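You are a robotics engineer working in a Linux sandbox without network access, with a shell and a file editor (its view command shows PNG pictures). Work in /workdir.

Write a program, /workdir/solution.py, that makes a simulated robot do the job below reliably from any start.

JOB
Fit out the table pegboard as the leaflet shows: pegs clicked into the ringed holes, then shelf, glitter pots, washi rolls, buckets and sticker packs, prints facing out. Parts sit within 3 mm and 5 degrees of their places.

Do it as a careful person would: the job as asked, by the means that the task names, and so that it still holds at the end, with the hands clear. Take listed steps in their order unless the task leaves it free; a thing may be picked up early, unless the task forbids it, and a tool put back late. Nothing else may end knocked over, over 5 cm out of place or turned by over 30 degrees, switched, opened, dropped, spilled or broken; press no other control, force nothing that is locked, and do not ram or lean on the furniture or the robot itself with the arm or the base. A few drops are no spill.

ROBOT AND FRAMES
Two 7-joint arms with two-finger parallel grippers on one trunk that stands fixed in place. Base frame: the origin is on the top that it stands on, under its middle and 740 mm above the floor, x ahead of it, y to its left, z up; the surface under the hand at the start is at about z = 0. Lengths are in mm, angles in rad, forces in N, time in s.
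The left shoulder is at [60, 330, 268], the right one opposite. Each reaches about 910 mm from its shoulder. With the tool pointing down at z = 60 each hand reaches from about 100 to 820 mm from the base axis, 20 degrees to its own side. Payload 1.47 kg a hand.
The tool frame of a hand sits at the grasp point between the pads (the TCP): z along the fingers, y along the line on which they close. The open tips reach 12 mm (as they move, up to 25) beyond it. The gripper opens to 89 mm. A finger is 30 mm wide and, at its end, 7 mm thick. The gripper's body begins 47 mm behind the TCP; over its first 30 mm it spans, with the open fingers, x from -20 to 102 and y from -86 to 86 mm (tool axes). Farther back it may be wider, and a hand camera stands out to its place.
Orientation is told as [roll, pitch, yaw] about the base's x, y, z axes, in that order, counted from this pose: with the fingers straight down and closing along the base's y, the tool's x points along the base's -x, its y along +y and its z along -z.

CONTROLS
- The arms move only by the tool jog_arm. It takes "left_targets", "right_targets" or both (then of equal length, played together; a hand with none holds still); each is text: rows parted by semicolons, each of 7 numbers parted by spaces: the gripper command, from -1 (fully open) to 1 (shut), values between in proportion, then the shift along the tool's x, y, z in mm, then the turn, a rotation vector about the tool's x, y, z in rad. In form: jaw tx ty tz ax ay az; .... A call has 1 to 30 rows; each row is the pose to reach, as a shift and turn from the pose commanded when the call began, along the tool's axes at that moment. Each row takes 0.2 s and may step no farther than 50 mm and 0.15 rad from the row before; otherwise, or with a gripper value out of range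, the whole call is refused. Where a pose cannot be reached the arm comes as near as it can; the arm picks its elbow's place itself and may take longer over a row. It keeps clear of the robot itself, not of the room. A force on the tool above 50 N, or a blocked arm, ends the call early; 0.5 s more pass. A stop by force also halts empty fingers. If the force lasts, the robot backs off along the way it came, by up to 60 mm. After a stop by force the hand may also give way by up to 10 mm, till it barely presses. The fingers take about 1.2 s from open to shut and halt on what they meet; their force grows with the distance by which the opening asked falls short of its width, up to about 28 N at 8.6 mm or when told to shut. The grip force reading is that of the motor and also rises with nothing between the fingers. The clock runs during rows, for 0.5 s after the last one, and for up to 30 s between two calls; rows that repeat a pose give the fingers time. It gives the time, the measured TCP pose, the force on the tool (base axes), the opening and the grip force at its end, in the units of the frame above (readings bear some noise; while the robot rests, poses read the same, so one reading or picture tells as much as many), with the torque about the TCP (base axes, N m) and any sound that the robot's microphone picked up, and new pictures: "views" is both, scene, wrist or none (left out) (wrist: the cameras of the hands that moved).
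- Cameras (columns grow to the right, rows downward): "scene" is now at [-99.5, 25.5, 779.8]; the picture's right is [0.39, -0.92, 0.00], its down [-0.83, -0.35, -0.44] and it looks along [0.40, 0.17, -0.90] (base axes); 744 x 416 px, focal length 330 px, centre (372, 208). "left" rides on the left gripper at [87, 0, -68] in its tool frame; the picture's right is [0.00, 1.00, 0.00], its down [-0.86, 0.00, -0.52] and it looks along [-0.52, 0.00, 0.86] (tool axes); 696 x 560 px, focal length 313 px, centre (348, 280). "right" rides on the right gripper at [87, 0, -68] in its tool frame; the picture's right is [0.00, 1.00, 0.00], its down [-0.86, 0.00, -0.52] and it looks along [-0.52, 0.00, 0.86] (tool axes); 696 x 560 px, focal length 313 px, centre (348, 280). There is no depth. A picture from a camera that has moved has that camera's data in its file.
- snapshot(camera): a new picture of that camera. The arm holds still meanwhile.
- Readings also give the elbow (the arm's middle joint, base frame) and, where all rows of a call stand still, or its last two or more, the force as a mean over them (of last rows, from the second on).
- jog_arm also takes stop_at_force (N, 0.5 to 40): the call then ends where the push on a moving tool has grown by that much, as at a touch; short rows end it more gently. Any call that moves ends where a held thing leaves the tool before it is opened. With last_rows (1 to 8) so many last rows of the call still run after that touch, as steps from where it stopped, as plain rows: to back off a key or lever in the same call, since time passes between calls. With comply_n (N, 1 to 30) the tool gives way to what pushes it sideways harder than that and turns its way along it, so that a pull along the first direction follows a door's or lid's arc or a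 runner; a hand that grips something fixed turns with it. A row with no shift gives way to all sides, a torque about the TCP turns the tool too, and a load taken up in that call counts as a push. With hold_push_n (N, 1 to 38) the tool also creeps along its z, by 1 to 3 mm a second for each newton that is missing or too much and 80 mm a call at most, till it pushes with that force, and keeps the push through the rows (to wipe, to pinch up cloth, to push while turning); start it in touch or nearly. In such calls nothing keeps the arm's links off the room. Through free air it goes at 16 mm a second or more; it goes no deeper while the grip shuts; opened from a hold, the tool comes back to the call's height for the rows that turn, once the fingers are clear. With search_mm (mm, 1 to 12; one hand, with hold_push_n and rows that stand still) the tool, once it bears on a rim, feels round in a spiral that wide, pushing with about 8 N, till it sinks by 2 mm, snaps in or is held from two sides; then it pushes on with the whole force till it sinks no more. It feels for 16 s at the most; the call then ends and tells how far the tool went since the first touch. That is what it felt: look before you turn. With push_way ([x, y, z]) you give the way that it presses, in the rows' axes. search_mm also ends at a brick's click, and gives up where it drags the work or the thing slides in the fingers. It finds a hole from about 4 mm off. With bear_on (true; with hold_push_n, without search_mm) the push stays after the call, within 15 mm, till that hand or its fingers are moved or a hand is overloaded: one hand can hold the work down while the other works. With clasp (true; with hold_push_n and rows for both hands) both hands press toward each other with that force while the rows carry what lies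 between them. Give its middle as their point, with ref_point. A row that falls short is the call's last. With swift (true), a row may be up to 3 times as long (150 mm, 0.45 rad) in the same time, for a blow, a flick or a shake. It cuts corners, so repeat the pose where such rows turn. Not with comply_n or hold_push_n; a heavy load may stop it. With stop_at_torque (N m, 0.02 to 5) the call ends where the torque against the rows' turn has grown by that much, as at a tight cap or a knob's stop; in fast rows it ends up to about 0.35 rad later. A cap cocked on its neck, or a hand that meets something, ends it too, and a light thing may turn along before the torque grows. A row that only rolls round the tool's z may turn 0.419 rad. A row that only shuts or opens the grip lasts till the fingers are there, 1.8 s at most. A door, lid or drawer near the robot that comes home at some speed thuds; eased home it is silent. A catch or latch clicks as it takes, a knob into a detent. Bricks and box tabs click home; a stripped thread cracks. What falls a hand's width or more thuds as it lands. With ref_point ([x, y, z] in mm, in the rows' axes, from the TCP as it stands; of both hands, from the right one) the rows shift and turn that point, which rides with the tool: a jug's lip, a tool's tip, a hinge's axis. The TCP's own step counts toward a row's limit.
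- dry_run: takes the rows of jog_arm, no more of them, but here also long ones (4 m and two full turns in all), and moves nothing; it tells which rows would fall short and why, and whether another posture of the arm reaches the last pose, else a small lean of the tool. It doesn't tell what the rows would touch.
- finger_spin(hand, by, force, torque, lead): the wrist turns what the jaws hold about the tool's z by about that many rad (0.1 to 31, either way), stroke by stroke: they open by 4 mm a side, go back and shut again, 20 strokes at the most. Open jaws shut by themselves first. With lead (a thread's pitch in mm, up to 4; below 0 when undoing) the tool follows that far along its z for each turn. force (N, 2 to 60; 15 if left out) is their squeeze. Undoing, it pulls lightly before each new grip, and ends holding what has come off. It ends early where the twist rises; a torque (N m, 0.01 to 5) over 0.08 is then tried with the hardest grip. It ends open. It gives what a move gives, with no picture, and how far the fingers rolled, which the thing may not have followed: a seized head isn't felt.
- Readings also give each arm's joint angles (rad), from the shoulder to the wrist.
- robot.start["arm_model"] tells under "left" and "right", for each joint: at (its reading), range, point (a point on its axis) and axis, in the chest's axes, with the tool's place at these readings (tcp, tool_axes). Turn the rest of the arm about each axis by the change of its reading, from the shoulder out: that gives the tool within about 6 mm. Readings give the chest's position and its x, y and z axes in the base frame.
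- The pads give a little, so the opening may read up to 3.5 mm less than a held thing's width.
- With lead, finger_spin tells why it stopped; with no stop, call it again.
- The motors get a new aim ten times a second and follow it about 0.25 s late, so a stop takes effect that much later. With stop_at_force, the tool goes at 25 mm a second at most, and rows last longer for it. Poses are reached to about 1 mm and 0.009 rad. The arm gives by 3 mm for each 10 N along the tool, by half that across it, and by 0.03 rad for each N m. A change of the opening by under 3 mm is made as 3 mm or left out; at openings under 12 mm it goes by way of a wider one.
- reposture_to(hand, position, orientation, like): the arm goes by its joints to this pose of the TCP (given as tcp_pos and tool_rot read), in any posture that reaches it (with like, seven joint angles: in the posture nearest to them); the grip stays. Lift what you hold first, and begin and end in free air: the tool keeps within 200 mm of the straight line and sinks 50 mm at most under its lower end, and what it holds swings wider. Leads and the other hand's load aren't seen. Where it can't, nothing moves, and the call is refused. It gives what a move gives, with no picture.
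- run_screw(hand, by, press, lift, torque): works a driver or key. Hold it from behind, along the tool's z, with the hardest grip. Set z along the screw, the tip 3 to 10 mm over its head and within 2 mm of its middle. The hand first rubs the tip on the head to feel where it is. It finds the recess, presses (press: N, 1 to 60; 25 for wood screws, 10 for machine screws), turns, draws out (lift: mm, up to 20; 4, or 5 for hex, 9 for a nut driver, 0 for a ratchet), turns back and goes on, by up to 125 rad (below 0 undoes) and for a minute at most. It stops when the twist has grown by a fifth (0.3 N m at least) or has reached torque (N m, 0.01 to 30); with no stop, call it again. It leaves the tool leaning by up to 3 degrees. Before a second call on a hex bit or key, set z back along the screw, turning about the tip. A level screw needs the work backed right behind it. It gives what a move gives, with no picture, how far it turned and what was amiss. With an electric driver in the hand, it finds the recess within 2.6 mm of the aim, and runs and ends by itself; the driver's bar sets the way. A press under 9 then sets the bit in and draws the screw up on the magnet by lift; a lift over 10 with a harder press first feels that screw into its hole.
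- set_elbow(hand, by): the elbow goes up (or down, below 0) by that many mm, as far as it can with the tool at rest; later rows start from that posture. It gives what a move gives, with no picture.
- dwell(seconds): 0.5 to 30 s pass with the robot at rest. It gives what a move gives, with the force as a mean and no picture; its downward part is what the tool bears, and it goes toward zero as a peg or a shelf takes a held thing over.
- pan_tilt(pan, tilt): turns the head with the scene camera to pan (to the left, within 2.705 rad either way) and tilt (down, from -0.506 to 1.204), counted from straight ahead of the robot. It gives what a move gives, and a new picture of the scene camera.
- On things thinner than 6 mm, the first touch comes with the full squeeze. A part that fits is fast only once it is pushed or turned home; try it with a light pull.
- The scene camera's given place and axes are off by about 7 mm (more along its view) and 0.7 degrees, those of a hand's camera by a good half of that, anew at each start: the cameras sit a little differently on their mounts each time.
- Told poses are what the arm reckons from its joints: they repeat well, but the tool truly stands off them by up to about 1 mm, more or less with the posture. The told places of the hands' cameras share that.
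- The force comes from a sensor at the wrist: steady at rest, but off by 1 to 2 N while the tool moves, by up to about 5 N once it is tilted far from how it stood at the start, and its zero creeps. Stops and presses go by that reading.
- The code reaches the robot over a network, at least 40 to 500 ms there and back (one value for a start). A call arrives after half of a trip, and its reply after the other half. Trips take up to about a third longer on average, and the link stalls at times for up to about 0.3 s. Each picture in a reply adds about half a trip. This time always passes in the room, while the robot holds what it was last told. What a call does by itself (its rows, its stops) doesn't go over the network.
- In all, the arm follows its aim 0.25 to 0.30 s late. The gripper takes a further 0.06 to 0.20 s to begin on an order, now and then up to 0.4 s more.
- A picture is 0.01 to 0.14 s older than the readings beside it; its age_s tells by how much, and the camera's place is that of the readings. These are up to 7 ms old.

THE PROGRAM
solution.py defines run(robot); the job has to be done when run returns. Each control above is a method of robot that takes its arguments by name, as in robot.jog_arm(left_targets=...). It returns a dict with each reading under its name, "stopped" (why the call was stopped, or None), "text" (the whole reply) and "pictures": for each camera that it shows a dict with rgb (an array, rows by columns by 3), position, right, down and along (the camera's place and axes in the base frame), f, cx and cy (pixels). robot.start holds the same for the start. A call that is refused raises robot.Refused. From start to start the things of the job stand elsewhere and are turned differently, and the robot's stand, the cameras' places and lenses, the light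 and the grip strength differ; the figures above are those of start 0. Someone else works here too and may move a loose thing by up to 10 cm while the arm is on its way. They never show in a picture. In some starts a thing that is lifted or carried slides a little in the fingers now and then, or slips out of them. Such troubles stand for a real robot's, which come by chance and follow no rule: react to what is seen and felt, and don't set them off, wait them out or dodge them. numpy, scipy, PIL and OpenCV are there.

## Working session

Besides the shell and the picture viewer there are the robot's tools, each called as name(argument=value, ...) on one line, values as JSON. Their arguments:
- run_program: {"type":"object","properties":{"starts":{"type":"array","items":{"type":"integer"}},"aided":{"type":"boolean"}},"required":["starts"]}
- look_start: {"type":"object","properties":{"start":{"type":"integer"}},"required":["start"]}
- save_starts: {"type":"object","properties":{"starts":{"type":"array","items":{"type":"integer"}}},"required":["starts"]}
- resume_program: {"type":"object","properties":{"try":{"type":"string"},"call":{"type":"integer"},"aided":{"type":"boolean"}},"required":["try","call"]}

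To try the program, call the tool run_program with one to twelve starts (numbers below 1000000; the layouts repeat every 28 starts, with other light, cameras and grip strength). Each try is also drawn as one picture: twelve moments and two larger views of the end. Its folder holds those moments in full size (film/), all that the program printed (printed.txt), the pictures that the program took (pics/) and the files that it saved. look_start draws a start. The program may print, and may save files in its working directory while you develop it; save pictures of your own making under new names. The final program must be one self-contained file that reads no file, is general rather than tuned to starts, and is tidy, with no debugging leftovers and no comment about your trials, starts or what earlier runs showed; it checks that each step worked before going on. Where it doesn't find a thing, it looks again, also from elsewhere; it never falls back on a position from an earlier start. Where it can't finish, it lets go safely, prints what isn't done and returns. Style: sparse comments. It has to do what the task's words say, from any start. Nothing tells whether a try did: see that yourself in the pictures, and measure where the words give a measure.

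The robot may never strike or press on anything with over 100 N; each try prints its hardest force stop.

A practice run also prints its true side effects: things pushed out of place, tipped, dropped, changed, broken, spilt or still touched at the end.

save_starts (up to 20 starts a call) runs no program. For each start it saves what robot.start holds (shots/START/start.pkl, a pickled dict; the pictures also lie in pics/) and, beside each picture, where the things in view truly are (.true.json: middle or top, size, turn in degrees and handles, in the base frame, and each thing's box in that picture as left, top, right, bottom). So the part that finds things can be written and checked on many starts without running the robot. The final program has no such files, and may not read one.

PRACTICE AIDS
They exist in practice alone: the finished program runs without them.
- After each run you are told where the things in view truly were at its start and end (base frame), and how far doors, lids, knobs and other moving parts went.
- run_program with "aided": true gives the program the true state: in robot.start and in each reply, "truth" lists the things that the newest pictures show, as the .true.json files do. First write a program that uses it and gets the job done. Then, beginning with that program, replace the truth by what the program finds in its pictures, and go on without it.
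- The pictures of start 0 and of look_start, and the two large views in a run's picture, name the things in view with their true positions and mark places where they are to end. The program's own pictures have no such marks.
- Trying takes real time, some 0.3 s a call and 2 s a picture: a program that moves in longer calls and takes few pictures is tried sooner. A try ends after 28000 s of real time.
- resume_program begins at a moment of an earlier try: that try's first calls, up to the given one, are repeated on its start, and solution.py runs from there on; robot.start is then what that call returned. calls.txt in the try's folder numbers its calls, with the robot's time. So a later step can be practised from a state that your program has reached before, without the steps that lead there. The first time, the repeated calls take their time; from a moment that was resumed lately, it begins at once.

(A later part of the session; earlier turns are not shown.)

```bash
cd /workdir && cat parts/70_stock.py parts/80_plan.py
```

```text
# ---------------------------------------------------------------- what lies where

class Thing:
    """Something on the table. A part has a place: its pose on the board, or on the shelf for a pot."""

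    def __init__(self, name, kind, colour=None, place=None, needs=()):
        self.name, self.kind, self.colour, self.place, self.needs = name, kind, colour, place, needs
        self.pose = self.last_seen = self.socket = None
        self.fallen = self.hung = self.done = False


def leaflet():
    """The parts, step by step."""
    def on(column, row, out, up, pose):
        return shift(hole(column, row) + (-out, 0, up)) @ pose

    across = turn(-Z * np.pi / 2)
    pegs = {ring: Thing(f"peg {n + 1}", PEG, "wood", on(*ring, PEG_OUT - 42.5, 0, OUT_OF_BOARD)) for n, ring in enumerate(RINGED)}
    shelf = Thing("shelf", SHELF, "wood", on(1, 2, 32, 9.5, across), [pegs[0, 2], pegs[2, 2]])
    pots = [Thing(f"{colour} pot", POT, colour, shift((x, 0, 24.5)), [shelf]) for colour, x in (("gold", -60), ("pink", 0), ("blue", 60))]
    rolls = [Thing(f"{colour} roll", ROLL, colour, on(n, 0, 32.5, -8.8, OUT_OF_BOARD), [pegs[n, 0]])
             for n, colour in enumerate(("black", "pink", "teal"))]
    buckets = [Thing(f"{colour} bucket", BUCKET, colour, on(n, 1, 44.3, -39, across), [pegs[n, 1]]) for colour, n in (("teal", 4), ("red", 6))]
    packs = [Thing(f"{name} pack", PACK, colour, on(n, 3, 29.7, -35.5, across), [pegs[n, 3]])
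             for name, colour, n in (("star", "black", 4), ("dot", "white", 6))]
    return [*pegs.values(), shelf, *pots, *rolls, *buckets, *packs]


PEG_OUT, BLOCK_SURE = 66.6, 0.5
RESTING = np.array([4, 4, 0.3, 0.006, 0.006, 0.1])
LEANING = np.array([4, 4, 2.5, 0.04, 0.04, 0.1])
FALLEN = np.array([4, 4, 3, 0.08, 0.08, 0.1])


class Stock:
    """Finds the things on the table and keeps the model of the room up to date."""

    def __init__(self, rig, eyes):
        self.rig, self.eyes = rig, eyes
        self.trays = self.peg_tray, self.rack_tray = Thing("peg tray", PEG_TRAY), Thing("rack tray", RACK_TRAY)
        self.parts = leaflet()
        self.shelf = self.of(SHELF)[0]
        for peg, socket in zip(self.of(PEG), SOCKETS):
            peg.socket = socket

    def of(self, kind):
        return [part for part in self.parts if part.kind is kind]

    def in_block(self):
        return [part for part in self.parts if part.socket is not None]

    def goal(self, part):
        return (self.shelf.pose if part.kind is POT else self.eyes.board) @ part.place

    def note(self, thing, pose):
        """Records where a thing is; None for one that is in the hand or lost."""
        thing.pose = pose
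        thing.last_seen = thing.last_seen if pose is None else pose[:3, 3]
        self.rig.solids[thing.name] = [] if pose is None else thing.kind.at(pose)
        self.rig.solids["floors"] = [TABLE] + [box(t.pose, (*TRAY_INSIDE * 2, TRAY_FLOOR * 2)) for t in self.trays if t.pose is not None]
        if thing is self.peg_tray:
            for peg in self.in_block():
                self.note(peg, None if pose is None else pose @ peg.socket)

    def floor(self, points):
        height = np.zeros(len(points))
        for tray in self.trays:
            if tray.pose is not None:
                height[(abs(apply(inv(tray.pose), points)[:, :2]) < TRAY_INSIDE).all(1)] = TRAY_FLOOR
        if self.peg_tray.pose is not None:
            height[(abs(apply(inv(self.peg_tray.pose @ BLOCK), points)[:, :2]) < 60).all(1)] = BLOCK_TOP
        return height

    def hiders(self, *things):
        return self.rig.room(("floors", "surroundings", "unknown", "board", *(thing.name for thing in (*things, *self.trays))))

    def spots(self, spacing, around=None, radius=None):
        """A grid over the top in front of the board, off the robot and the fixed things."""
        points = np.array(list(itertools.product(np.arange(-660, 0, spacing), np.arange(-640, 640, spacing), [-LOWEST_ROW])))
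        points = apply(self.eyes.board, points)
        keep = points[:, 0] > -60
        if around is not None:
            keep &= norm(points[:, :2] - around[:2], axis=1) < radius
        fixed = TRUNK[:1] + list(COLUMN.values()) + self.rig.solids["surroundings"]
        return points[keep & (clearance(columns(points + 20 * Z, 0)[:, None], fixed) > 0)]

    def seeds(self, thing, around=None, radius=None):
        """The poses in which a thing may rest."""
        kind, special = thing.kind, []
        if kind is PACK and self.rack_tray.pose is not None:
            leans = [turn(Z * yaw) @ turn(-X * 7 * DEG) @ shift(47.5 * Z) for yaw in (0, np.pi)]
            special = [self.rack_tray.pose @ RACK @ shift((x, y, 0)) @ T for x in range(-80, 81, 4) for y in (-3, 0, 3) for T in leans]
        if kind is PEG and self.peg_tray.pose is not None:
            special = [self.peg_tray.pose @ socket for socket in SOCKETS]
        rests = np.reshape(kind.rests + (kind.falls if thing.fallen else []), (-1, 4, 4))
        points = self.spots(kind.spacing, around, radius)
        if thing not in self.trays:
            points[:, 2] = self.floor(points)
            points = points[clearance(columns(points + 14 * Z, 0)[:, None], self.hiders(thing)) > 0]
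        poses = np.tile(rests, (len(points), 1, 1))
        poses[:, :3, 3] += np.repeat(points, len(rests), 0)
        return np.vstack([poses, np.reshape(special, (-1, 4, 4))])

    @staticmethod
    def spread(thing):
        return FALLEN if thing.fallen else LEANING if thing.kind in (SHELF, PACK) else RESTING

    def find(self, thing, views, around=None, radius=None):
        """Looks for a thing in the views; notes it and says so where it is found."""
        kind, hiders, spread, seeds = thing.kind, self.hiders(thing), self.spread(thing), self.seeds(thing, around, radius)
        for likely, pose in locate(kind, thing.colour, seeds, views, spread, solids=hiders) if len(seeds) and views else []:
            if kind is BUCKET:
                turned = pose @ spins(72)[:36]
                pose = turned[likeness(kind, thing.colour, turned, views).argmax()]
                likely, pose = relocate(kind, thing.colour, pose, views, spread / 2, solids=hiders)
            thing.likely = likely
            if likely > kind.sure and (thing in self.trays or clearance(placed(pose, kind.load * (1, 1, 1, 0)), hiders) > 0):
                self.note(thing, pose)
                return True
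        return False

    def missing(self):
        things = [*self.trays, self.shelf, *self.of(ROLL), *self.of(BUCKET), *self.of(POT), *self.of(PACK)]
        return [thing for thing in things if thing.pose is None]

    def sweep(self, things, views, looks):
        """Looks over more and more of the table till the things are found."""
        unseen = self.spots(50)
        for look in range(looks + 1):
            things = [thing for thing in things if not self.find(thing, views)]
            if not things or look == looks:
                break
            shown = sum(view.sees(unseen) / np.maximum(norm(unseen - view.pose[:3, 3], axis=1) / 400, 1) ** 4 for view in views)
            need = np.exp(-2 * shown - (norm(apply(inv(self.eyes.board), unseen)[:, :2] + (300, 0), axis=1) / 520) ** 4)
            target = unseen[(np.exp(-(norm(unseen[:, None] - unseen, axis=2) / 110) ** 2) @ need).argmax()]
            view = self.eyes.look_down(target, elevations=(70, 55, 88))
            views = views + [view] if view else views
            unseen = unseen if view else unseen[norm(unseen - target, axis=1) > 120]

    def survey(self):
        rig, eyes = self.rig, self.eyes
        eyes.find_board()
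        rig.solids["unknown"] = [box(shift((400, 0, 0)), (900, 3000, 230))]
        views = []
        for hand in ("right", "left"):
            rig.make_way(hand)
            eyes.study_board(hand)
            for out in (190, 400):
                target = apply(eyes.board, (-out, 260 * SIDE[hand], 15 - LOWEST_ROW))
                views += filter(None, [eyes.look_down(target, hands=[hand])])
        for view in views:
            view.pose = view.told @ eyes.mount[view.camera]
        self.sweep(self.missing(), views, 5)
        del rig.solids["unknown"]

    def seek(self, thing):
        """Looks for a lost thing, first near where it was and then all over; checks on the rest in the same views."""
        thing = thing if thing.socket is None else self.peg_tray
        self.note(thing, None)
        views = []
        if thing.last_seen is not None:
            spots = self.spots(20)
            spots = spots[spots[:, 0] < self.eyes.board[0, 3] - 70]
            around = spots[norm(spots - thing.last_seen, axis=1).argmin()]
            for elevations, radius in (((88, 75, 62), 0), ((55, 45, 65), 170), ((42, 55, 70), 330)):
                views += filter(None, [self.eyes.look_down(around, 300, elevations)])
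                if radius and self.find(thing, views, around, radius):
                    break
                thing.fallen |= radius > 0 and thing not in self.trays
        for other in self.strayed(views):
            if not self.find(other, views, other.pose[:3, 3], 170):
                self.note(other, None)
        if thing.pose is None:
            self.sweep([thing], views, 6)
        if thing.pose is None:
            raise Trouble("it is not to be found")
        if thing.kind is PEG and self.peg_tray.pose is not None:
            thing.socket = next((s for s in SOCKETS if norm((self.peg_tray.pose @ s - thing.pose)[:3, 3]) < 6), None)

    def strayed(self, views):
        """The loose things that the views should show well, but do not."""
        things = []
        for part in self.parts:
            if part.pose is not None and not part.hung and part.kind not in (PEG, PACK):
                points, hiders = apply(part.pose, part.kind.load[:, :3]), self.hiders(part)
                good = [view for view in views if norm(view.pose[:3, 3] - part.pose[:3, 3]) < 380
                        and (view.sees(points) & ~view.covered(points, hiders)).mean() > 0.8]
                if good and relocate(part.kind, part.colour, part.pose, good, self.spread(part), solids=hiders)[0] < 0.4:
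                    things.append(part)
        return things

    def confirm_block(self, views):
        sockets = [inv(BLOCK) @ peg.socket for peg in self.in_block()]
        whole = Shape([rectangle(120, 120, BLOCK_TOP, 14)] + [moved(T, PEG.edges[:14]) for T in sockets],
                      {"wood": np.vstack([moved(T, PEG.patches["own"][6:]) for T in sockets])},
                      tubes=[np.c_[apply(T, PEG.tubes[3:, :3]), PEG.tubes[3:, 3:]] for T in sockets])
        likely, pose = relocate(whole, None, self.peg_tray.pose @ BLOCK, views, (2.5, 2.5, 0.4, 0.004, 0.004, 0.02),
                                solids=self.hiders(*self.in_block()))
        self.peg_tray.likely = likely
        if likely > BLOCK_SURE:
            self.note(self.peg_tray, pose @ inv(BLOCK))
        return likely > BLOCK_SURE

    def confirm(self, part, views):
        """Fits a loose part afresh in close views; False where it is not there."""
        if part.socket is not None:
            return self.confirm_block(views)
        likely, pose = relocate(part.kind, part.colour, part.pose, views, self.spread(part) * 0.6, solids=self.hiders(part))
        part.likely = likely
        if likely > part.kind.sure - 0.1:
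            self.note(part, pose)
        return likely > part.kind.sure - 0.1
# ---------------------------------------------------------------- choosing hands and grasps

Plan = namedtuple("Plan", "cost hand grasp move")
Meeting = namedtuple("Meeting", "cost give take grasp")
APPROACH, WITHDRAW, MARGIN = 75.0, 70.0, 2.0


def back(T, distance):
    return T @ shift(-distance * Z)


class Planner:
    """Finds how a part gets from where it is to its place: in one hand, by passing it on, or by setting it down."""

    def __init__(self, rig, stock):
        self.rig, self.stock = rig, stock
        self.failed = []

    def parked(self, hand):
        return self.rig.barred(hand, self.rig.joints(hand) if self.rig.parked(hand) else PARK[hand], hand_balls(FULL_OPEN))

    def costs(self, hand, paths):
        """Paths like those that failed come last."""
        costs = np.zeros(len(paths))
        for failed_hand, T in self.failed:
            alike = (norm(paths[:, :, :3, 3] - T[:3, 3], axis=2) < 15) & ((paths[:, :, :3, :3] * T[:3, :3]).sum((2, 3)) > 2.85)
            costs += 2.0 * alike.any(1) * (failed_hand == hand)
        return costs

    def pick_paths(self, part, pose, grasp):
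        up = pose[:3, 2] if pose[2, 2] > 0.95 else Z
        return np.array([[back(T, APPROACH), T, shift(up * part.kind.lift) @ T] for T in pose @ part.kind.twins @ grasp.pose])

    def place_paths(self, part, grasp):
        board = self.stock.eyes.board[:3, :3]
        tools = self.stock.goal(part) @ part.kind.lean @ part.kind.twins @ grasp.pose
        return np.array([[shift(board @ offset) @ T for offset in part.kind.entry] + [T, back(T, WITHDRAW)] for T in tools])

    def guess(self, hand, part, grasp, paths):
        return grasp.cost + self.rig.rate(hand, paths, hand_balls(grasp.gape), MARGIN, [part.name], costs=self.costs(hand, paths))[1].min()

    def move(self, hand, part, grasp, paths, near=None):
        return self.rig.choose(hand, paths, hand_balls(grasp.gape), MARGIN, [part.name], near, self.costs(hand, paths), self.parked(OTHER[hand]))

    def placing(self, hand, part, grasp, near=None):
        return self.move(hand, part, grasp, self.place_paths(part, grasp), near)

    def placers(self, part):
        """(guessed cost, hand, grasp) for each way in which the part can be held while it goes on."""
        ways = [(self.guess(hand, part, g, self.place_paths(part, g)), hand, g) for hand in HANDS for g in part.kind.grasps]
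        return sorted((way for way in ways if np.isfinite(way[0])), key=lambda way: way[0])

    def pickers(self, part, pose, among=None):
        among = among or [(0, hand, g) for hand in HANDS for g in part.kind.grasps]
        ways = [(cost + self.guess(hand, part, g, self.pick_paths(part, pose, g)), hand, g) for cost, hand, g in among]
        return sorted((way for way in ways if np.isfinite(way[0])), key=lambda way: way[0])

    def direct(self, part, pose, placers):
        best = None
        for guess, hand, grasp in self.pickers(part, pose, placers)[:10] if placers else ():
            if best and guess > best.cost - 0.3:
                break
            pick = self.move(hand, part, grasp, self.pick_paths(part, pose, grasp))
            place = pick and self.placing(hand, part, grasp, pick.last)
            if place and (best is None or pick.cost + place.cost + 2 * grasp.cost < best.cost):
                best = Plan(pick.cost + place.cost + 2 * grasp.cost, hand, grasp, pick)
        return best

    def meeting(self, hand, part, grasp, placers):
        """Where and how the other hand can take the part over."""
        taker, pairs = OTHER[hand], []
        held = [placed(back(grasp.pose, d), hand_balls(w)) for d, w in ((0, grasp.width), (0, grasp.gape), (25, grasp.gape), (60, grasp.gape))]
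        for cost, _, wanted in (way for way in placers if way[1] == taker):
            for twin in part.kind.twins:
                T = twin @ wanted.pose
                taking = [placed(back(T, d), hand_balls(w)) for d, w in ((0, wanted.width), (0, wanted.gape), (30, wanted.gape), (60, wanted.gape))]
                room = min(ball_gap(np.vstack(held), taking[0]), ball_gap(held[0], np.vstack(taking)))
                if room > 4:
                    pairs.append((cost + max(14 - room, 0) / 5, wanted._replace(pose=T)))
        spots = [shift((x, y, z)) for x, y, z in itertools.product((300, 370), (0, -90, 90), (240,))]
        poses = np.array([spot @ spin for spot in spots for spin in spins(12)])
        gives = np.array([[T, back(T, WITHDRAW)] for T in poses @ grasp.pose])
        holding = np.vstack([hand_balls(grasp.gape), placed(inv(grasp.pose), part.kind.load)])
        give_guess = self.rig.rate(hand, gives, holding, 25, [part.name], costs=self.costs(hand, gives))[1]
        for cost, wanted in sorted(pairs, key=lambda pair: pair[0])[:4]:
            takes = np.array([[back(T, APPROACH), T] for T in poses @ wanted.pose])
            guess = give_guess + self.rig.rate(taker, takes, hand_balls(wanted.gape), 25, [part.name], costs=self.costs(taker, takes))[1]
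            for n in np.argsort(guess)[:min(4, np.isfinite(guess).sum())]:
                give = self.rig.choose(hand, gives[n:n + 1], holding, 25, [part.name], other=self.parked(taker))
                take = give and self.rig.choose(taker, takes[n:n + 1], hand_balls(wanted.gape), 25, [part.name],
                                                other=self.rig.barred(hand, give.first, NO_LOAD))
                if take and self.placing(taker, part, wanted, take.last):
                    return Meeting(cost + give.cost + take.cost, give, take, wanted)
        return None

    def passed(self, part, pose, placers):
        takers = {hand for _, hand, _ in placers}
        for _, hand, grasp in [way for way in self.pickers(part, pose) if OTHER[way[1]] in takers][:8]:
            pick = self.move(hand, part, grasp, self.pick_paths(part, pose, grasp))
            meeting = pick and self.meeting(hand, part, grasp, placers)
            if meeting:
                return Plan(pick.cost + meeting.cost, hand, grasp, pick)
        return None

    def onward(self, part, pose, placers):
        return self.direct(part, pose, placers) or part.kind is SHELF and self.passed(part, pose, placers) or None

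    def staging(self, hand, part, grasp, placers):
        """A move that sets the part down on a free spot from which it can go on, and its pose there."""
        stock, kind = self.stock, part.kind
        if not kind.stands or not placers:
            return None
        spots = stock.spots(30)
        spots = spots[(spots[:, 0] > 150) & (spots[:, 0] < stock.eyes.board[0, 3] - 130)]
        spots[:, 2] = stock.floor(spots)
        poses = np.array([shift(spot) @ rest for spot in spots for rest in kind.stands])
        room = clearance(placed(poses, kind.load), self.rig.room(("floors", part.name)))
        far = np.max([norm(poses[:, :2, 3] - SHOULDER[h][:2], axis=1) for h in HANDS], 0)
        order = np.argsort(far / 100 + np.maximum(55 - room, 0) / 12 + 1e3 * (room < 14))[:(room >= 14).sum()]
        for _ in range(10):
            if not len(order):
                break
            pose = poses[order[0]]
            put = self.move(hand, part, grasp, self.pick_paths(part, pose, grasp)[:, ::-1])
            if put and self.onward(part, pose, placers):
                return put
            alike = (norm(poses[order, :3, 3] - pose[:3, 3], axis=1) < 70) & (abs(poses[order, :3, 0] @ pose[:3, 0]) > 0.8)
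            order = order[~alike]
        return None

    def fetching(self, part):
        """How to pick the part up."""
        placers = self.placers(part)
        plan = self.onward(part, part.pose, placers)
        if plan:
            return plan
        for cost, hand, grasp in self.pickers(part, part.pose)[:8]:
            pick = self.move(hand, part, grasp, self.pick_paths(part, part.pose, grasp))
            if pick and self.staging(hand, part, grasp, placers):
                return Plan(cost + 10, hand, grasp, pick)
        return None
```

```bash
cd /workdir && cat parts/90_job.py dev/common.py dev/j.py dev/state.py
```

```text
# ---------------------------------------------------------------- the job

Hold = namedtuple("Hold", "hand part grasp")
SLIDING = np.array([2.5, 0.3, 2.5, 0.01, 0.08, 0.01])
TOUCH, SQUEEZE, CLICK = 7.0, 12.0, 18.0
PECKS = np.vstack([0 * Z, 1.6 * ring_of(6), 3.0 * ring_of(12)])


class Job:
    def __init__(self, robot):
        self.rig = Rig(robot)
        self.eyes = Eyes(self.rig)
        self.stock = Stock(self.rig, self.eyes)
        self.planner = Planner(self.rig, self.stock)
        self.hold = None

    def keep(self, hand, part, grasp):
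        self.hold = Hold(hand, part, grasp)
        self.rig.load[hand] = placed(inv(grasp.pose), part.kind.load)
        self.stock.note(part, None)

    def held_pose(self):
        return self.rig.tool(self.hold.hand) @ inv(self.hold.grasp.pose)

    def grips(self, hand, grasp):
        return grasp.width - 4.5 < self.rig.opening(hand) < grasp.width + 3 and self.rig.opening(hand) > 0.8

    def shut(self, hand, grasp):
        self.rig.jog(hand, opening=grasp.width - SQUEEZE, rest=3)
        return self.grips(hand, grasp)

    def let_go(self):
        hand, part, grasp = self.hold
        self.stock.note(part, self.held_pose())
        self.rig.jog(hand, opening=grasp.gape, rest=3)
        self.hold, self.rig.load[hand] = None, NO_LOAD

    def feel(self, hand, path, force=TOUCH):
        """Goes along a path till a touch; the last bit is a move of its own, which makes it exact."""
        *way, before, end = [self.rig.tool(hand), *path]
        nearly = blend(end, before, min(4 / gap(before, end)[0], 0.5))
        return any(self.rig.jog(hand, leg, step=12, rest=1, stop_at_force=force) for leg in ([*way, before, nearly][1:], [end]))

    def pick(self, part, plan):
        rig, hand, grasp = self.rig, plan.hand, plan.grasp
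        rig.park(OTHER[hand])
        rig.jog(hand, opening=grasp.gape)
        rig.travel(hand, plan.move.first, plan.move.path[0])
        if not self.stock.confirm(part, self.eyes.view(hand)):
            raise Trouble("it is not where it was")
        before, at, lifted = self.planner.pick_paths(part, part.pose, grasp)[plan.move.index]
        if self.feel(hand, [back(at, 50), at]) or not self.shut(hand, grasp):
            rig.jog(hand, opening=grasp.gape, rest=2)
            rig.jog(hand, [before], step=15)
            raise Trouble("the fingers missed it")
        self.keep(hand, part, grasp)
        if rig.jog(hand, [blend(at, lifted, 0.3)], step=4) or rig.jog(hand, [lifted], step=15):
            raise Trouble(rig.now["stopped"])

    def measure(self, views):
        """Finds how the part lies in the fingers."""
        hand, part, grasp = self.hold
        tool = self.rig.tool(hand)
        pose = fit(part.kind, self.held_pose(), views, SLIDING / (8 if part.kind is PEG else 1), tool, (3, 2, 1.2, 0.8, 0.8))
        self.keep(hand, part, grasp._replace(pose=inv(pose) @ tool))

    def sighted(self, view, part, hiders):
        """The shift that takes the part's place to where this view shows it."""
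        stock = self.stock
        board = self.eyes.sight(view, hiders=hiders + stock.hiders())
        local = np.eye(4) if board is None else board @ inv(self.eyes.board)
        if part.kind is POT:
            shelf = local @ stock.shelf.pose
            shelf = fit(SHELF, shelf, [view], (1, 1, 0.3, 0.004, 0.004, 0.004), shelf, (2, 1.2, 0.8), hiders + stock.hiders(stock.shelf))
            local = shelf @ inv(stock.shelf.pose)
        return local

    def place(self, move):
        rig, (hand, part, grasp) = self.rig, self.hold
        rig.park(OTHER[hand])
        rig.travel(hand, move.first, move.path[0])
        view = self.eyes.view(hand)
        local = self.sighted(view, part, part.kind.at(self.held_pose()))
        self.measure([view])
        *entry, goal, _ = local @ self.planner.place_paths(part, self.hold.grasp)[move.index]
        if part.kind is PEG:
            self.seat(hand, goal)
        elif part.kind is POT:
            self.feel(hand, entry)
            self.peck(hand, goal)
        else:
            self.feel(hand, entry + [goal])
        self.let_go()
        self.stock.note(part, self.stock.goal(part) @ part.kind.twins[move.index])
        rig.jog(hand, [back(rig.tool(hand), WITHDRAW)], step=12)
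        self.check(part, self.eyes.view(hand))

    def seat(self, hand, goal):
        rig, inward = self.rig, self.eyes.board[:3, 0]
        way = (inward @ goal[:3, :3]).tolist()
        self.feel(hand, [shift(-inward * 21) @ goal])
        rig.jog(hand, rest=3, hold_push_n=CLICK, search_mm=4, push_way=way)
        if "snap" not in rig.now["text"]:
            rig.jog(hand, rest=12, hold_push_n=CLICK + 2, comply_n=2, push_way=way)

    def peck(self, hand, goal):
        """Tries spots round the goal till the pot sinks into its recess."""
        rig = self.rig
        for offset in PECKS:
            aim = shift(offset) @ goal
            here = rig.tool(hand)
            here[2, 3] = max(here[2, 3], goal[2, 3] + 10)
            rig.jog(hand, [here, shift(10 * Z) @ aim], step=4, rest=1)
            rig.jog(hand, [shift(-0.5 * Z) @ aim], step=2, rest=1, stop_at_force=2.5)
            if rig.tool(hand)[2, 3] < goal[2, 3] + 3:
                return
        raise Trouble("the recess was not found")

    def check(self, part, view):
        local = self.sighted(view, part, part.kind.at(part.pose))
        pose = fit(part.kind, local @ part.pose, [view], (3, 1, 1, 0.05, 0.05, 0.05), self.eyes.board, solids=self.stock.hiders(part))
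        self.stock.note(part, inv(local) @ pose)
        part.done = True

    def hand_over(self, meeting):
        rig, (giver, part, grasp) = self.rig, self.hold
        taker = OTHER[giver]
        rig.park(taker)
        rig.travel(giver, meeting.give.first, meeting.give.path[0])
        rig.jog(taker, opening=meeting.grasp.gape)
        rig.travel(taker, meeting.take.first, meeting.take.path[0])
        self.measure([self.eyes.view(hand) for hand in HANDS])
        at = self.held_pose() @ meeting.grasp.pose
        if self.feel(taker, [back(at, 45), at]) or not self.shut(taker, meeting.grasp):
            rig.jog(taker, opening=meeting.grasp.gape, rest=2)
            rig.jog(taker, [back(at, APPROACH)], step=15)
            raise Trouble("the other hand missed it")
        self.let_go()
        self.keep(taker, part, meeting.grasp)
        rig.jog(giver, [back(rig.tool(giver), WITHDRAW)], step=15)
        rig.park(giver)

    def set_down(self, move):
        rig, (hand, part, grasp) = self.rig, self.hold
        rig.travel(hand, move.first, move.path[0])
        self.feel(hand, [shift(-1.5 * Z) @ move.path[1]], 4)
        self.let_go()
        rig.jog(hand, [move.path[2]], step=15)

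    def advance(self, part):
        """Takes the part one step nearer to its place."""
        planner = self.planner
        if self.hold is None:
            plan = part.pose is not None and planner.fetching(part)
            if not plan:
                raise Trouble("no way to pick it up")
            return self.pick(part, plan)
        hand, _, grasp = self.hold
        move = planner.placing(hand, part, grasp)
        if move:
            return self.place(move)
        placers = planner.placers(part)
        meeting = part.kind is SHELF and planner.meeting(hand, part, grasp, placers)
        if meeting:
            return self.hand_over(meeting)
        move = planner.staging(hand, part, grasp, placers)
        if not move:
            raise Trouble("no way to take it on")
        return self.set_down(move)

    def fit_out(self, part):
        for _ in range(6):
            self.advance(part)
            if part.done:
                return


def run(robot):
    job = Job(robot)
    job.stock.survey()
    for part in job.stock.parts:
        job.fit_out(part)

# ================= dev helpers
import time as _time, pickle as _pickle
np.set_printoptions(suppress=True, precision=2, linewidth=170)
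def truth(rig, name, near=None):
    ts = [t for t in rig.truths if name in t['name']]
    return ts if near is None else min(ts, key=lambda t: norm(np.array(t['centre']) - near))
LOG=open('log.txt','w')
_call = Rig.call
def _logged(self, control, **a):
    try:
        r = _call(self, control, **a)
    except Trouble as e:
        LOG.write(f'!! {e} {a}\n'); raise
    if 'truth' in r and r['truth']:
        self.truths = r['truth']['things'] if isinstance(r['truth'], dict) else r['truth']
    self.calls = getattr(self, 'calls', 0) + 1
    notes=[l for l in r.get('text','').split('\n') if not l.startswith(('time','left_','right_','chest','head pan','truth','left joints','right joints')) and l.strip()]
    LOG.write(f"#{self.calls} {control} { {k:(v if 'targets' not in k else v.count(';')+1) for k,v in a.items()} } t={r.get('time')} {notes} "+' '.join(f"{h[0]}:{r[h+'_tcp_pos']} F{r[h+'_contact_force']} w{r[h+'_opening']} q{r[h+'_joint angles']}" for h in HANDS if 'time' in r and (h==a.get('hand') or h+'_targets' in a))+'\n'); LOG.flush()
    h = a.get('hand') or ('left' if 'left_targets' in a else 'right' if 'right_targets' in a else None)
    if h and VERBOSE and 'time' in r:
        extra = {k: v for k, v in r.items() if k not in self.robot.start and k not in ('truth', 'pictures') and 'allow a turn' not in k}
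        dq = np.round(abs(self.joints(h) - a['like']).max(), 2) if 'like' in a else ''
        print(f"   #{self.calls} {r['time']:.0f}s {control[:4]} {h[0]} {r[h+'_tcp_pos']} F{r[h+'_contact_force']} w{r[h+'_opening']} g{r[h+'_grasp_force']} {dq} {r['stopped'] or ''} {extra or ''}")
    return r
Rig.call = _logged
VERBOSE = True
SHOTS=[]
_view=Eyes.view
def _kept(self,camera,picture=None):
    v=_view(self,camera,picture); r=self.rig
    v.n=len(SHOTS)
    SHOTS.append(dict(camera=camera,told=v.told,f=v.f,centre=v.centre,jpg=cv2.imencode('.png',v.rgb)[1],now={k:x for k,x in r.now.items() if k not in('pictures','truth','text')},truth=getattr(r,'truths',None),call=getattr(r,'calls',0),tag=TAG[0]))
    return v
TAG=['']
Eyes.view=_kept
def dump(eyes,**more): _pickle.dump(dict(shots=SHOTS,mount=eyes.mount,white=eyes.white,board=eyes.board,told=eyes.told,**more),open('shots.pkl','wb'))


_expect=Rig.expect
def _exp(self,hand,T):
    try: _expect(self,hand,T)
    except Trouble as e:
        print('   !!',e,np.round(gap(self.tool(hand),T),3),'call',self.calls)
        raise
Rig.expect=_exp
VERBOSE=False
import traceback as _tb, os as _os
def true_of(rig,part,near):
    key={PEG:'peg',POT:part.colour+' glitter',ROLL:part.colour+' dotted',BUCKET:part.colour+' mini',PACK:part.name.split()[0]+' sticker',SHELF:'shelf'}[part.kind]
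    ts=[t for t in getattr(rig,'truths',[]) if key in t['name']]
    return min(ts,key=lambda t:norm(np.array(t['centre'])-near[:3,3])) if ts else None
def vs(rig,part,pose):
    t=true_of(rig,part,pose)
    return 'no truth' if not t else '-' if part.kind is PEG and norm(pose[:3,3]-t['centre'])>25 else f"est-true {(pose[:3,3]-t['centre']).round(1)} yaw {t['yaw']} tilt {t['tilt']}"
def say(*a):
    LOG.write('>>> '+' '.join(map(str,a))+'\n')
def state(job):
    s=job.stock
    return dict(calls=job.rig.calls,mount=dict(job.eyes.mount),white=dict(job.eyes.white),sightings=list(job.eyes.sightings),board=job.eyes.board,told=job.eyes.told,asked=dict(job.rig.asked),
        things=[(t.pose,t.done) for t in [*s.trays,*s.parts]])
STATES={}
def restore(job,st):
    if len(st['things'])==24: st['things']=st['things'][:2]+st['things'][4:]
    s=job.stock; e=job.eyes; e.mount=st['mount']; e.white=st['white']; e.told=st['told']; e.sightings=st.get('sightings',[]); e.put_board(st['board']); job.rig.asked=st['asked']
    for t,(p,d) in zip([*s.trays,*s.parts],st['things']): s.note(t,p); t.done=d
def make_job(robot):
    if 'RESUME' not in globals(): return Job(robot)
    def init(self,rig): self.rig=rig
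    Eyes.__init__=init
    job=Job(robot); job.rig.calls=RESUME['calls']; job.rig.call('dwell',seconds=0.5); restore(job,RESUME); return job
def wrap_method(cls,name,after=None,before=None):
    f=getattr(cls,name)
    def g(self,*a,**k):
        b=before(self,*a,**k) if before else None
        r=f(self,*a,**k)
        if after: after(self,b,r,*a,**k)
        return r
    setattr(cls,name,g)
def six(T): return np.r_[T[:3,3],rotvec_of(T)/DEG].round(1)
def mark(**k): SHOTS[-1].setdefault('marks',[]).append(k)
wrap_method(Stock,'confirm',before=lambda s,p,v:p.pose,after=lambda s,b,r,p,v:(say(f'  confirm {p.name} v{v.n} {r} L{p.likely:.2f} moved',(p.pose[:3,3]-b[:3,3]).round(1),vs(s.rig,p,p.pose)),mark(what='confirm',name=p.name,pose=p.pose)))
wrap_method(Job,'measure',before=lambda j,v:(j.hold.grasp.pose,j.held_pose()),after=lambda j,b,r,v:(say(f'  measure v{v[0].n} slide',six(inv(j.hold.grasp.pose)@b[0]),'w',j.rig.opening(j.hold.hand),vs(j.rig,j.hold.part,j.held_pose())),mark(what='measure',name=j.hold.part.name,pose=j.held_pose(),prior=b[1])))
wrap_method(Job,'sighted',after=lambda j,b,r,v,p,h:(say('  sighted',(apply(r,j.stock.goal(p)[:3,3])-j.stock.goal(p)[:3,3]).round(1),'board',j.eyes.board[:2,3].round(1),len(j.eyes.sightings)),mark(what='sighted',name=p.name,local=r,board=j.eyes.board,mount=dict(j.eyes.mount))))
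wrap_method(Job,'peck',before=lambda j,h,g:j.rig.calls,after=lambda j,b,r,h,g:say('  peck',(j.rig.calls-b)//2,(j.rig.tool(h)[:3,3]-g[:3,3]).round(1),j.rig.force(h)))
def _lifted(j,b,r,p,pl):
    v=j.eyes.view(pl.hand); mark(what='lifted',name=p.name,pose=j.held_pose()); say(f'  lifted v{v.n} w',j.rig.opening(pl.hand),vs(j.rig,p,j.held_pose()))
wrap_method(Job,'check',before=lambda j,p,v:p.pose,after=lambda j,b,r,p,v:(say(f'  check v{v.n} L{likeness(p.kind,p.colour,p.pose[None],[v],True,j.stock.hiders(p))[0]:.2f} est-goal',(p.pose[:3,3]-j.stock.goal(p)[:3,3]).round(1),vs(j.rig,p,p.pose)),mark(what='check',name=p.name,pose=p.pose,prior=b)))
wrap_method(Job,'feel',after=lambda j,b,r,h,path,*a:r and say('  feel stopped',r,(j.rig.tool(h)[:3,3]-path[-1][:3,3]).round(1),j.rig.force(h)))
wrap_method(Job,'seat',after=lambda j,b,r,h,g:say('  seat',(j.rig.tool(h)[:3,3]-g[:3,3]).round(1),j.rig.force(h),[l[-45:] for l in j.rig.now['text'].split('\n') if 'heard' in l or 'went' in l]))
wrap_method(Job,'pick',after=_lifted,before=lambda j,p,pl:say(f"{p.name} t{j.rig.now['time']:.0f} #{j.rig.calls} {pl.hand} cost {pl.cost:.1f}"))
def run(robot):
    job=make_job(robot)
    try:
        if 'RESUME' not in globals(): job.stock.survey()
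        say('survey',job.rig.now['time'],job.eyes.board[:3,3],[t.name for t in job.stock.parts if t.pose is None])
        for part in job.stock.parts:
            STATES[part.name]=state(job)
            if part.done: continue
            if STOP and STOP in part.name: break
            try: job.fit_out(part)
            except Trouble as e:
                say('TROUBLE',part.name,e); print('TROUBLE',part.name,e)
                if job.hold:
                    h=job.hold.hand; say('opening',job.rig.opening(h),job.rig.now['text'][-300:])
                    if job.grips(h,job.hold.grasp): break
                    at=job.held_pose()[:3,3]*(1,1,0); job.hold=None; job.rig.load[h]=NO_LOAD
                    for el in ((88,75),(55,45)):
                        v=job.eyes.look_down(at,elevations=el)
                        if v: say('dropped view',v.n,[t for t in job.rig.truths if part.name.split()[-1][:3] in t['name'] or part.name[:3] in t['name']])
                if part.kind is SHELF:
                    for p in job.stock.of(POT): p.done=True
        for h in HANDS: job.rig.park(h)
    except Exception: print(_tb.format_exc()[-900:])
    finally: dump(job.eyes,states=STATES)
STOP=None
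import base64 as _b
RESUME=_pickle.loads(_b.b64decode(b'gASVaRQAAAAAAAB9lCiMBWNhbGxzlEs/jAVtb3VudJR9lCiMBXNjZW5llIwWbnVtcHkuX2NvcmUubXVsdGlhcnJheZSMDF9yZWNvbnN0cnVjdJSTlIwFbnVtcHmUjAduZGFycmF5lJOUSwCFlEMBYpSHlFKUKEsBSwRLBIaUaAiMBWR0eXBllJOUjAJmOJSJiIeUUpQoSwOMATyUTk5OSv////9K/////0sAdJRiiUOAAAAAAAAA8D8AAAAAAAAAAAAAAAAAAAAAAAAAAAAAAAAAAAAAAAAAAAAAAAAAAPA/AAAAAAAAAAAAAAAAAAAAAAAAAAAAAAAAAAAAAAAAAAAAAAAAAADwPwAAAAAAAAAAAAAAAAAAAAAAAAAAAAAAAAAAAAAAAAAAAAAAAAAA8D+UdJRijARsZWZ0lGgHaApLAIWUaAyHlFKUKEsBSwRLBIaUaBSJQ4Bh47t5p//vP5rnevVc7n4/nml7yV5wdb8TSlEUP2Puv4xW62MU836/xB5WZMP/7z9tg0ZcfYdLv49+T5unQN2/Zq4yKY9pdT/pc4lx9NJMP+9ibYji/+8/kxfdFs58DMAAAAAAAAAAAAAAAAAAAAAAAAAAAAAAAAAAAAAAAADwP5R0lGKMBXJpZ2h0lGgHaApLAIWUaAyHlFKUKEsBSwRLBIaUaBSJQ4A8h0Iz5v/vP3+dVI9iQXI/i5dSGhrWYT/DO4mPs/PzP6Wj5a8qQHK/otnY4Or/7z9KVRAJeaJBv2ynmRT1FBHAJfypChbbYb9qFt07CVFBP/qntrn6/+8/2mSnIfypD0AAAAAAAAAAAAAAAAAAAAAAAAAAAAAAAAAAAAAAAADwP5R0lGJ1jAV3aGl0ZZR9lChoBE5oGWgHaApLAIWUaAyHlFKUKEsBSwOFlGgUiUMYAAAAAADAYkAAAAAAAABhQAAAAAAAgFxAlHSUYmggaAdoCksAhZRoDIeUUpQoSwFLA4WUaBSJQxgAAAAAAGBkQAAAAAAAQGJAAAAAAAAAXkCUdJRidYwFYm9hcmSUaAdoCksAhZRoDIeUUpQoSwFLBEsEhpRoFIlDgGG420/3/+8//lZCxyVsZ7943yim1Ms1v1p6thO7A4JAK9MoZdRsZz8kumRq9v/vP4S72eUyFVA/DG8/mOwfYECIqHfCt5w1P6RHYrArGVC/66mm3/7/7z+119Pox91YQAAAAAAAAAAAAAAAAAAAAAAAAAAAAAAAAAAAAAAAAPA/lHSUYowEdG9sZJR9lChoGWgHaApLAIWUaAyHlFKUKEsBSwRLBIaUaBSJQ4Bq6VrFVuA7P6/4xkaGZOu/dgV8YceK4L+oEGMV6bBVQDwjfJr//+8/+WBBMjGiIT/HEjDYqqlDPwCYmZmZmdm/Yn24xhAbPb8G3wm2x4rgv/X9mQ6GZOs/IHUAhFD+UMAAAAAAAAAAAAAAAAAAAAAAAAAAAAAAAAAAAAAAAADwP5R0lGJoIGgHaApLAIWUaAyHlFKUKEsBSwRLBIaUaBSJQ4BnIM/zYO1UP1K9RIbWZOu/8zGWij+K4L9mZmZmZoZVQI/3d/z9/+8/7EWfRbZ3Vj9Y7WYokzYqP8DMzMzMzPy/hIJ2Z66dQT8fcEMJP4rgvzjQUHnYZOs/ZGZmZmbmUMAAAAAAAAAAAAAAAAAAAAAAAAAAAAAAAAAAAAAAAADwP5R0lGJ1jAVhc2tlZJR9lChoGUdAVkAAAAAAAGggR0BWQAAAAAAAdYwGdGhpbmdzlF2UKGgHaApLAIWUaAyHlFKUKEsBSwRLBIaUaBSJQ4AiB/f28//vP8xml7/ehGm//3PezhrSVb/WGuVsx5h1QBSx+TV4kmk/UWUyqNz/7z/c0K2Axwx0P6FRsSPYlGHAfP6gxA2SVT+i8Zr3GxF0v6HS0gPl/+8/BGft3Tpaz78AAAAAAAAAAAAAAAAAAAAAAAAAAAAAAAAAAAAAAADwP5R0lGKJhpRoB2gKSwCFlGgMh5RSlChLAUsESwSGlGgUiUOA9dbi1mG277/Boxw8wR3Bv6zRJQfyXGu/PCspqNfxdUCRsz8Z+B3BP5i4zkxotu+/NWWsAIbFXb9sqod6UMV5QOU3FIhwIGm/k9n9XURpYr9uc7DW8P/vP2jD6ohsld6/AAAAAAAAAAAAAAAAAAAAAAAAAAAAAAAAAAAAAAAA8D+UdJRiiYaUaAdoCksAhZRoDIeUUpQoSwFLBEsEhpRoFIlDgFfOM0ves8A/38aHivG5778rxQcyY8Ncv+cx99fV+nlAiB8Gc/S57z8mIWIH5bPAP3ZI/pbq9Ta/lAODqPbXe0CfQVxXheNCP5gC7SCtxFu/0fa5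o/z/7z9F0B67zgwYQAAAAAAAAAAAAAAAAAAAAAAAAAAAAAAAAAAAAAAAAPA/lHSUYomGlGgHaApLAIWUaAyHlFKUKEsBSwRLBIaUaBSJQ4AkH8qffviQvy9WSmbS/u+/pWaVkZ55bb9zJiY50H97QFiOkwzH/u8/WYbhuAP9kL/6GQrMSrpzPw/deZr1ymHAO4UITij4c78JOvjbGNFsv6QM4Bna/+8/VpACgOsvF0AAAAAAAAAAAAAAAAAAAAAAAAAAAAAAAAAAAAAAAADwP5R0lGKJhpRoB2gKSwCFlGgMh5RSlChLAUsESwSGlGgUiUOAV84zS96zwD/fxoeK8bnvvyvFBzJjw1y/5ik/NIhlfECIHwZz9LnvPyYhYgfls8A/dkj+lur1Nr/AUObG7a94QJ9BXFeF40I/mALtIK3EW7/R9rmj/P/vPwuQisIISEhAAAAAAAAAAAAAAAAAAAAAAAAAAAAAAAAAAAAAAAAA8D+UdJRiiYaUaAdoCksAhZRoDIeUUpQoSwFLBEsEhpRoFIlDgFfOM0ves8A/38aHivG5778rxQcyY8Ncv+w6knmwm3lAiB8Gc/S57z8mIWIH5bPAP3ZI/pbq9Ta/u9gvr+ENeUCfQVxXheNCP5gC7SCtxFu/0fa5o/z/7z+4/KydRT5IQAAAAAAAAAAAAAAAAAAAAAAAAAAAAAAAAAAAAAAAAPA/lHSUYomGlGgHaApLAIWUaAyHlFKUKEsBSwRLBIaUaBSJQ4BXzjNL3rPAP9/Gh4rxue+/K8UHMmPDXL/xS+W+2NF2QIgfBnP0ue8/JiFiB+WzwD92SP6W6vU2v7ZgeZfVa3lAn0FcV4XjQj+YAu0grcRbv9H2uaP8/+8/ZWnPeII0SEAAAAAAAAAAAAAAAAAAAAAAAAAAAAAAAAAAAAAAAADwP5R0lGKJhpRoB2gKSwCFlGgMh5RSlChLAUsESwSGlGgUiUOAV84zS96zwD/fxoeK8bnvvyvFBzJjw1y/Ty2m9nvDfECIHwZz9LnvPyYhYgfls8A/dkj+lur1Nr+GWgLDxXl7QJ9BXFeF40I/mALtIK3EW7/R9rmj/P/vP0Pr+sBaS0hAAAAAAAAAAAAAAAAAAAAAAAAAAAAAAAAAAAAAAAAA8D+UdJRiiYaUaAdoCksAhZRoDIeUUpQoSwFLBEsEhpRoFIlDgFfOM0ves8A/38aHivG5778rxQcyY8Ncv1Q++Tuk+XlAiB8Gc/S57z8mIWIH5bPAP3ZI/pbq9Ta/geJLq7nXe0CfQVxXheNCP5gC7SCtxFu/0fa5o/z/7z/wVx2cl0FIQAAAAAAAAAAAAAAAAAAAAAAAAAAAAAAAAAAAAAAAAPA/lHSUYomGlGgHaApLAIWUaAyHlFKUKEsBSwRLBIaUaBSJQ4BXzjNL3rPAP9/Gh4rxue+/K8UHMmPDXL9aT0yBzC93QIgfBnP0ue8/JiFiB+WzwD92SP6W6vU2v3tqlZOtNXxAn0FcV4XjQj+YAu0grcRbv9H2uaP8/+8/ncQ/d9Q3SEAAAAAAAAAAAAAAAAAAAAAAAAAAAAAAAAAAAAAAAADwP5R0lGKJhpRoB2gKSwCFlGgMh5RSlChLAUsESwSGlGgUiUOAV84zS96zwD/fxoeK8bnvvyvFBzJjw1y/uDANuW8hfUCIHwZz9LnvPyYhYgfls8A/dkj+lur1Nr9MZB6/nUN+QJ9BXFeF40I/mALtIK3EW7/R9rmj/P/vP3pGa7+sTkhAAAAAAAAAAAAAAAAAAAAAAAAAAAAAAAAAAAAAAAAA8D+UdJRiiYaUaAdoCksAhZRoDIeUUpQoSwFLBEsEhpRoFIlDgFfOM0ves8A/38aHivG5778rxQcyY8Ncv71BYP6XV3pAiB8Gc/S57z8mIWIH5bPAP3ZI/pbq9Ta/Ruxnp5GhfkCfQVxXheNCP5gC7SCtxFu/0fa5o/z/7z8ns42a6URIQAAAAAAAAAAAAAAAAAAAAAAAAAAAAAAAAAAAAAAAAPA/lHSUYomGlGgHaApLAIWUaAyHlFKUKEsBSwRLBIaUaBSJQ4BXzjNL3rPAP9/Gh4rxue+/K8UHMmPDXL/CUrNDwI13QIgfBnP0ue8/JiFiB+WzwD92SP6W6vU2v0B0sY+F/35An0FcV4XjQj+YAu0grcRbv9H2uaP8/+8/1B+wdSY7SEAAAAAAAAAAAAAAAAAAAAAAAAAAAAAAAAAAAAAAAADwP5R0lGKJhpRoB2gKSwCFlGgMh5RSlChLAUsESwSGlGgUiUOA8/xPekc+uD9Z5fA5Ltvvv/KZcNvzvUw/jaX49uGrcECl0uVWodbvP++s7ae9PLg/C9GOfIYQoT8vqAtpK36AQENLaYrGB6G/uOF4IgO1Yr9uhcoScvvvPzAX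VETBxSxAAAAAAAAAAAAAAAAAAAAAAAAAAAAAAAAAAAAAAAAA8D+UdJRiiYaUaAdoCksAhZRoDIeUUpQoSwFLBEsEhpRoFIlDgNIyj0As/+8/6zFKzOgDjT9+X8rlBQBSPxH6qFxCKXlAjZfC8/MEjb/ZY672Kf/vPxUG6L5F6V0/SdQqDz9JdUB9HK5FEZNRv/F0GwzLKV6/wHNQPfv/7z8faYxiGuk7QAAAAAAAAAAAAAAAAAAAAAAAAAAAAAAAAAAAAAAAAPA/lHSUYomGlGgHaApLAIWUaAyHlFKUKEsBSwRLBIaUaBSJQ4BBK6a40/7vPzba8Zj4TJE/YxWFnrYXTz81o15r9JJ0QI1hrlehTJG/LjorxNL+7z/TF+ZDc1BWv/jx1pwNKHdAdFXUh5jXT7+Pl4KnZQxWP4arYhz9/+8/+aJ0rR+uO0AAAAAAAAAAAAAAAAAAAAAAAAAAAAAAAAAAAAAAAADwP5R0lGKJhpRoB2gKSwCFlGgMh5RSlChLAUsESwSGlGgUiUOA7Io5hr/x7z/OmXuk5y+uv00N1ghOCUC/pB63ES5deEDHnJUIJDCuPwa1bvOf8e8/mlj08XR3dj8J0oI92qByQLDfH+EnpSU/Psi5HLWLdr9MNagz4P/vP7ccdSML/jtAAAAAAAAAAAAAAAAAAAAAAAAAAAAAAAAAAAAAAAAA8D+UdJRiiYaUaAdoCksAhZRoDIeUUpQoSwFLBEsEhpRoFIlDgPetfTC09e8/enCxKK+iqb/+X6cufaliv1Pg7w6PaFBAN4VtMA2jqT87xTTbt/XvPxXWiYzUf1M/nYCHeZN5asDRZEwlhiZiPw+dd4L+V1W/T5quEvn/7z927KA6xf0eQAAAAAAAAAAAAAAAAAAAAAAAAAAAAAAAAAAAAAAAAPA/lHSUYomGlGgHaApLAIWUaAyHlFKUKEsBSwRLBIaUaBSJQ4AZzqzFCujvPxTM8jF4hrO/Q8LGLHHKcz/XG7wpNSNvQOWGLAgwibM/h5wUCcbn7z+v5fthh5aCvzpERhYz3ljAifXvW5blcL+nIw147UmDP6mSjiOR/+8/s8P/cGbLKkAAAAAAAAAAAAAAAAAAAAAAAAAAAAAAAAAAAAAAAADwP5R0lGKJhpRoB2gKSwCFlGgMh5RSlChLAUsESwSGlGgUiUOAb63wjOP/7z8CC7fNFRF0v86hZIeV/Fy/CtTy72WlYUB0/WmxNBB0P9kKC5rm/+8/EXVN5N9TP79qg7ucJFQjwHa8nxhRBl0/1Mxwrl/CPj/JJm96/P/vP2Mmh9N0cB1AAAAAAAAAAAAAAAAAAAAAAAAAAAAAAAAAAAAAAAAA8D+UdJRiiYaUaAdoCksAhZRoDIeUUpQoSwFLBEsEhpRoFIlDgHP/04gTyek/uL1dZTDz4r/e7wPli+hov+qpSs/12XVAiRRp38Xy4j83GHWE7cjpP7zHlEx7VoS/vBAN8ZfGZcCv8DC7uQ+BPwWlFD3UZnk/R3hj5Y7/7z8RuF91/v1KQAAAAAAAAAAAAAAAAAAAAAAAAAAAAAAAAAAAAAAAAPA/lHSUYomGlGgHaApLAIWUaAyHlFKUKEsBSwRLBIaUaBSJQ4AKArctFYqcv2YUBK6U/O+/5DSNLSEmf78zmTSEVS53QNa6rVuw/O8/AO29tvGUnL8hmlxE6Bt2P1Lye6oZ00bACarzRR74dr+QmKCCKYV+v4A3c86k/+8/Z/J8koAKS0AAAAAAAAAAAAAAAAAAAAAAAAAAAAAAAAAAAAAAAADwP5R0lGKJhpRoB2gKSwCFlGgMh5RSlChLAUsESwSGlGgUiUOA/oogSmQMkr/ob6v9orjvP8AYfrj2tMA/mKnRI60LfEALw7HNt/7vv5EkbkPoGJK/iTKfUQb5Sb821OW34rFowPHqC+mh61g/eVBskMC0wL/p7HPo6rnvP39kENYaKktAAAAAAAAAAAAAAAAAAAAAAAAAAAAAAAAAAAAAAAAA8D+UdJRiiYaUaAdoCksAhZRoDIeUUpQoSwFLBEsEhpRoFIlDgESIvQu3DoY/Nse9W0PJ7z/y+6KcU2q9P+8EDiiY53tAB8nVKZr977+3o4M2OQGLP+QD+8BcxZS/+v6ZyxptVcC6c7qpAi+Wv9XjBR7OWb2/Lge1cwvI7z9y3L3fb0hKQAAAAAAAAAAAAAAAAAAAAAAAAAAAAAAAAAAAAAAAAPA/lHSUYomGlGV1Lg=='))
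```

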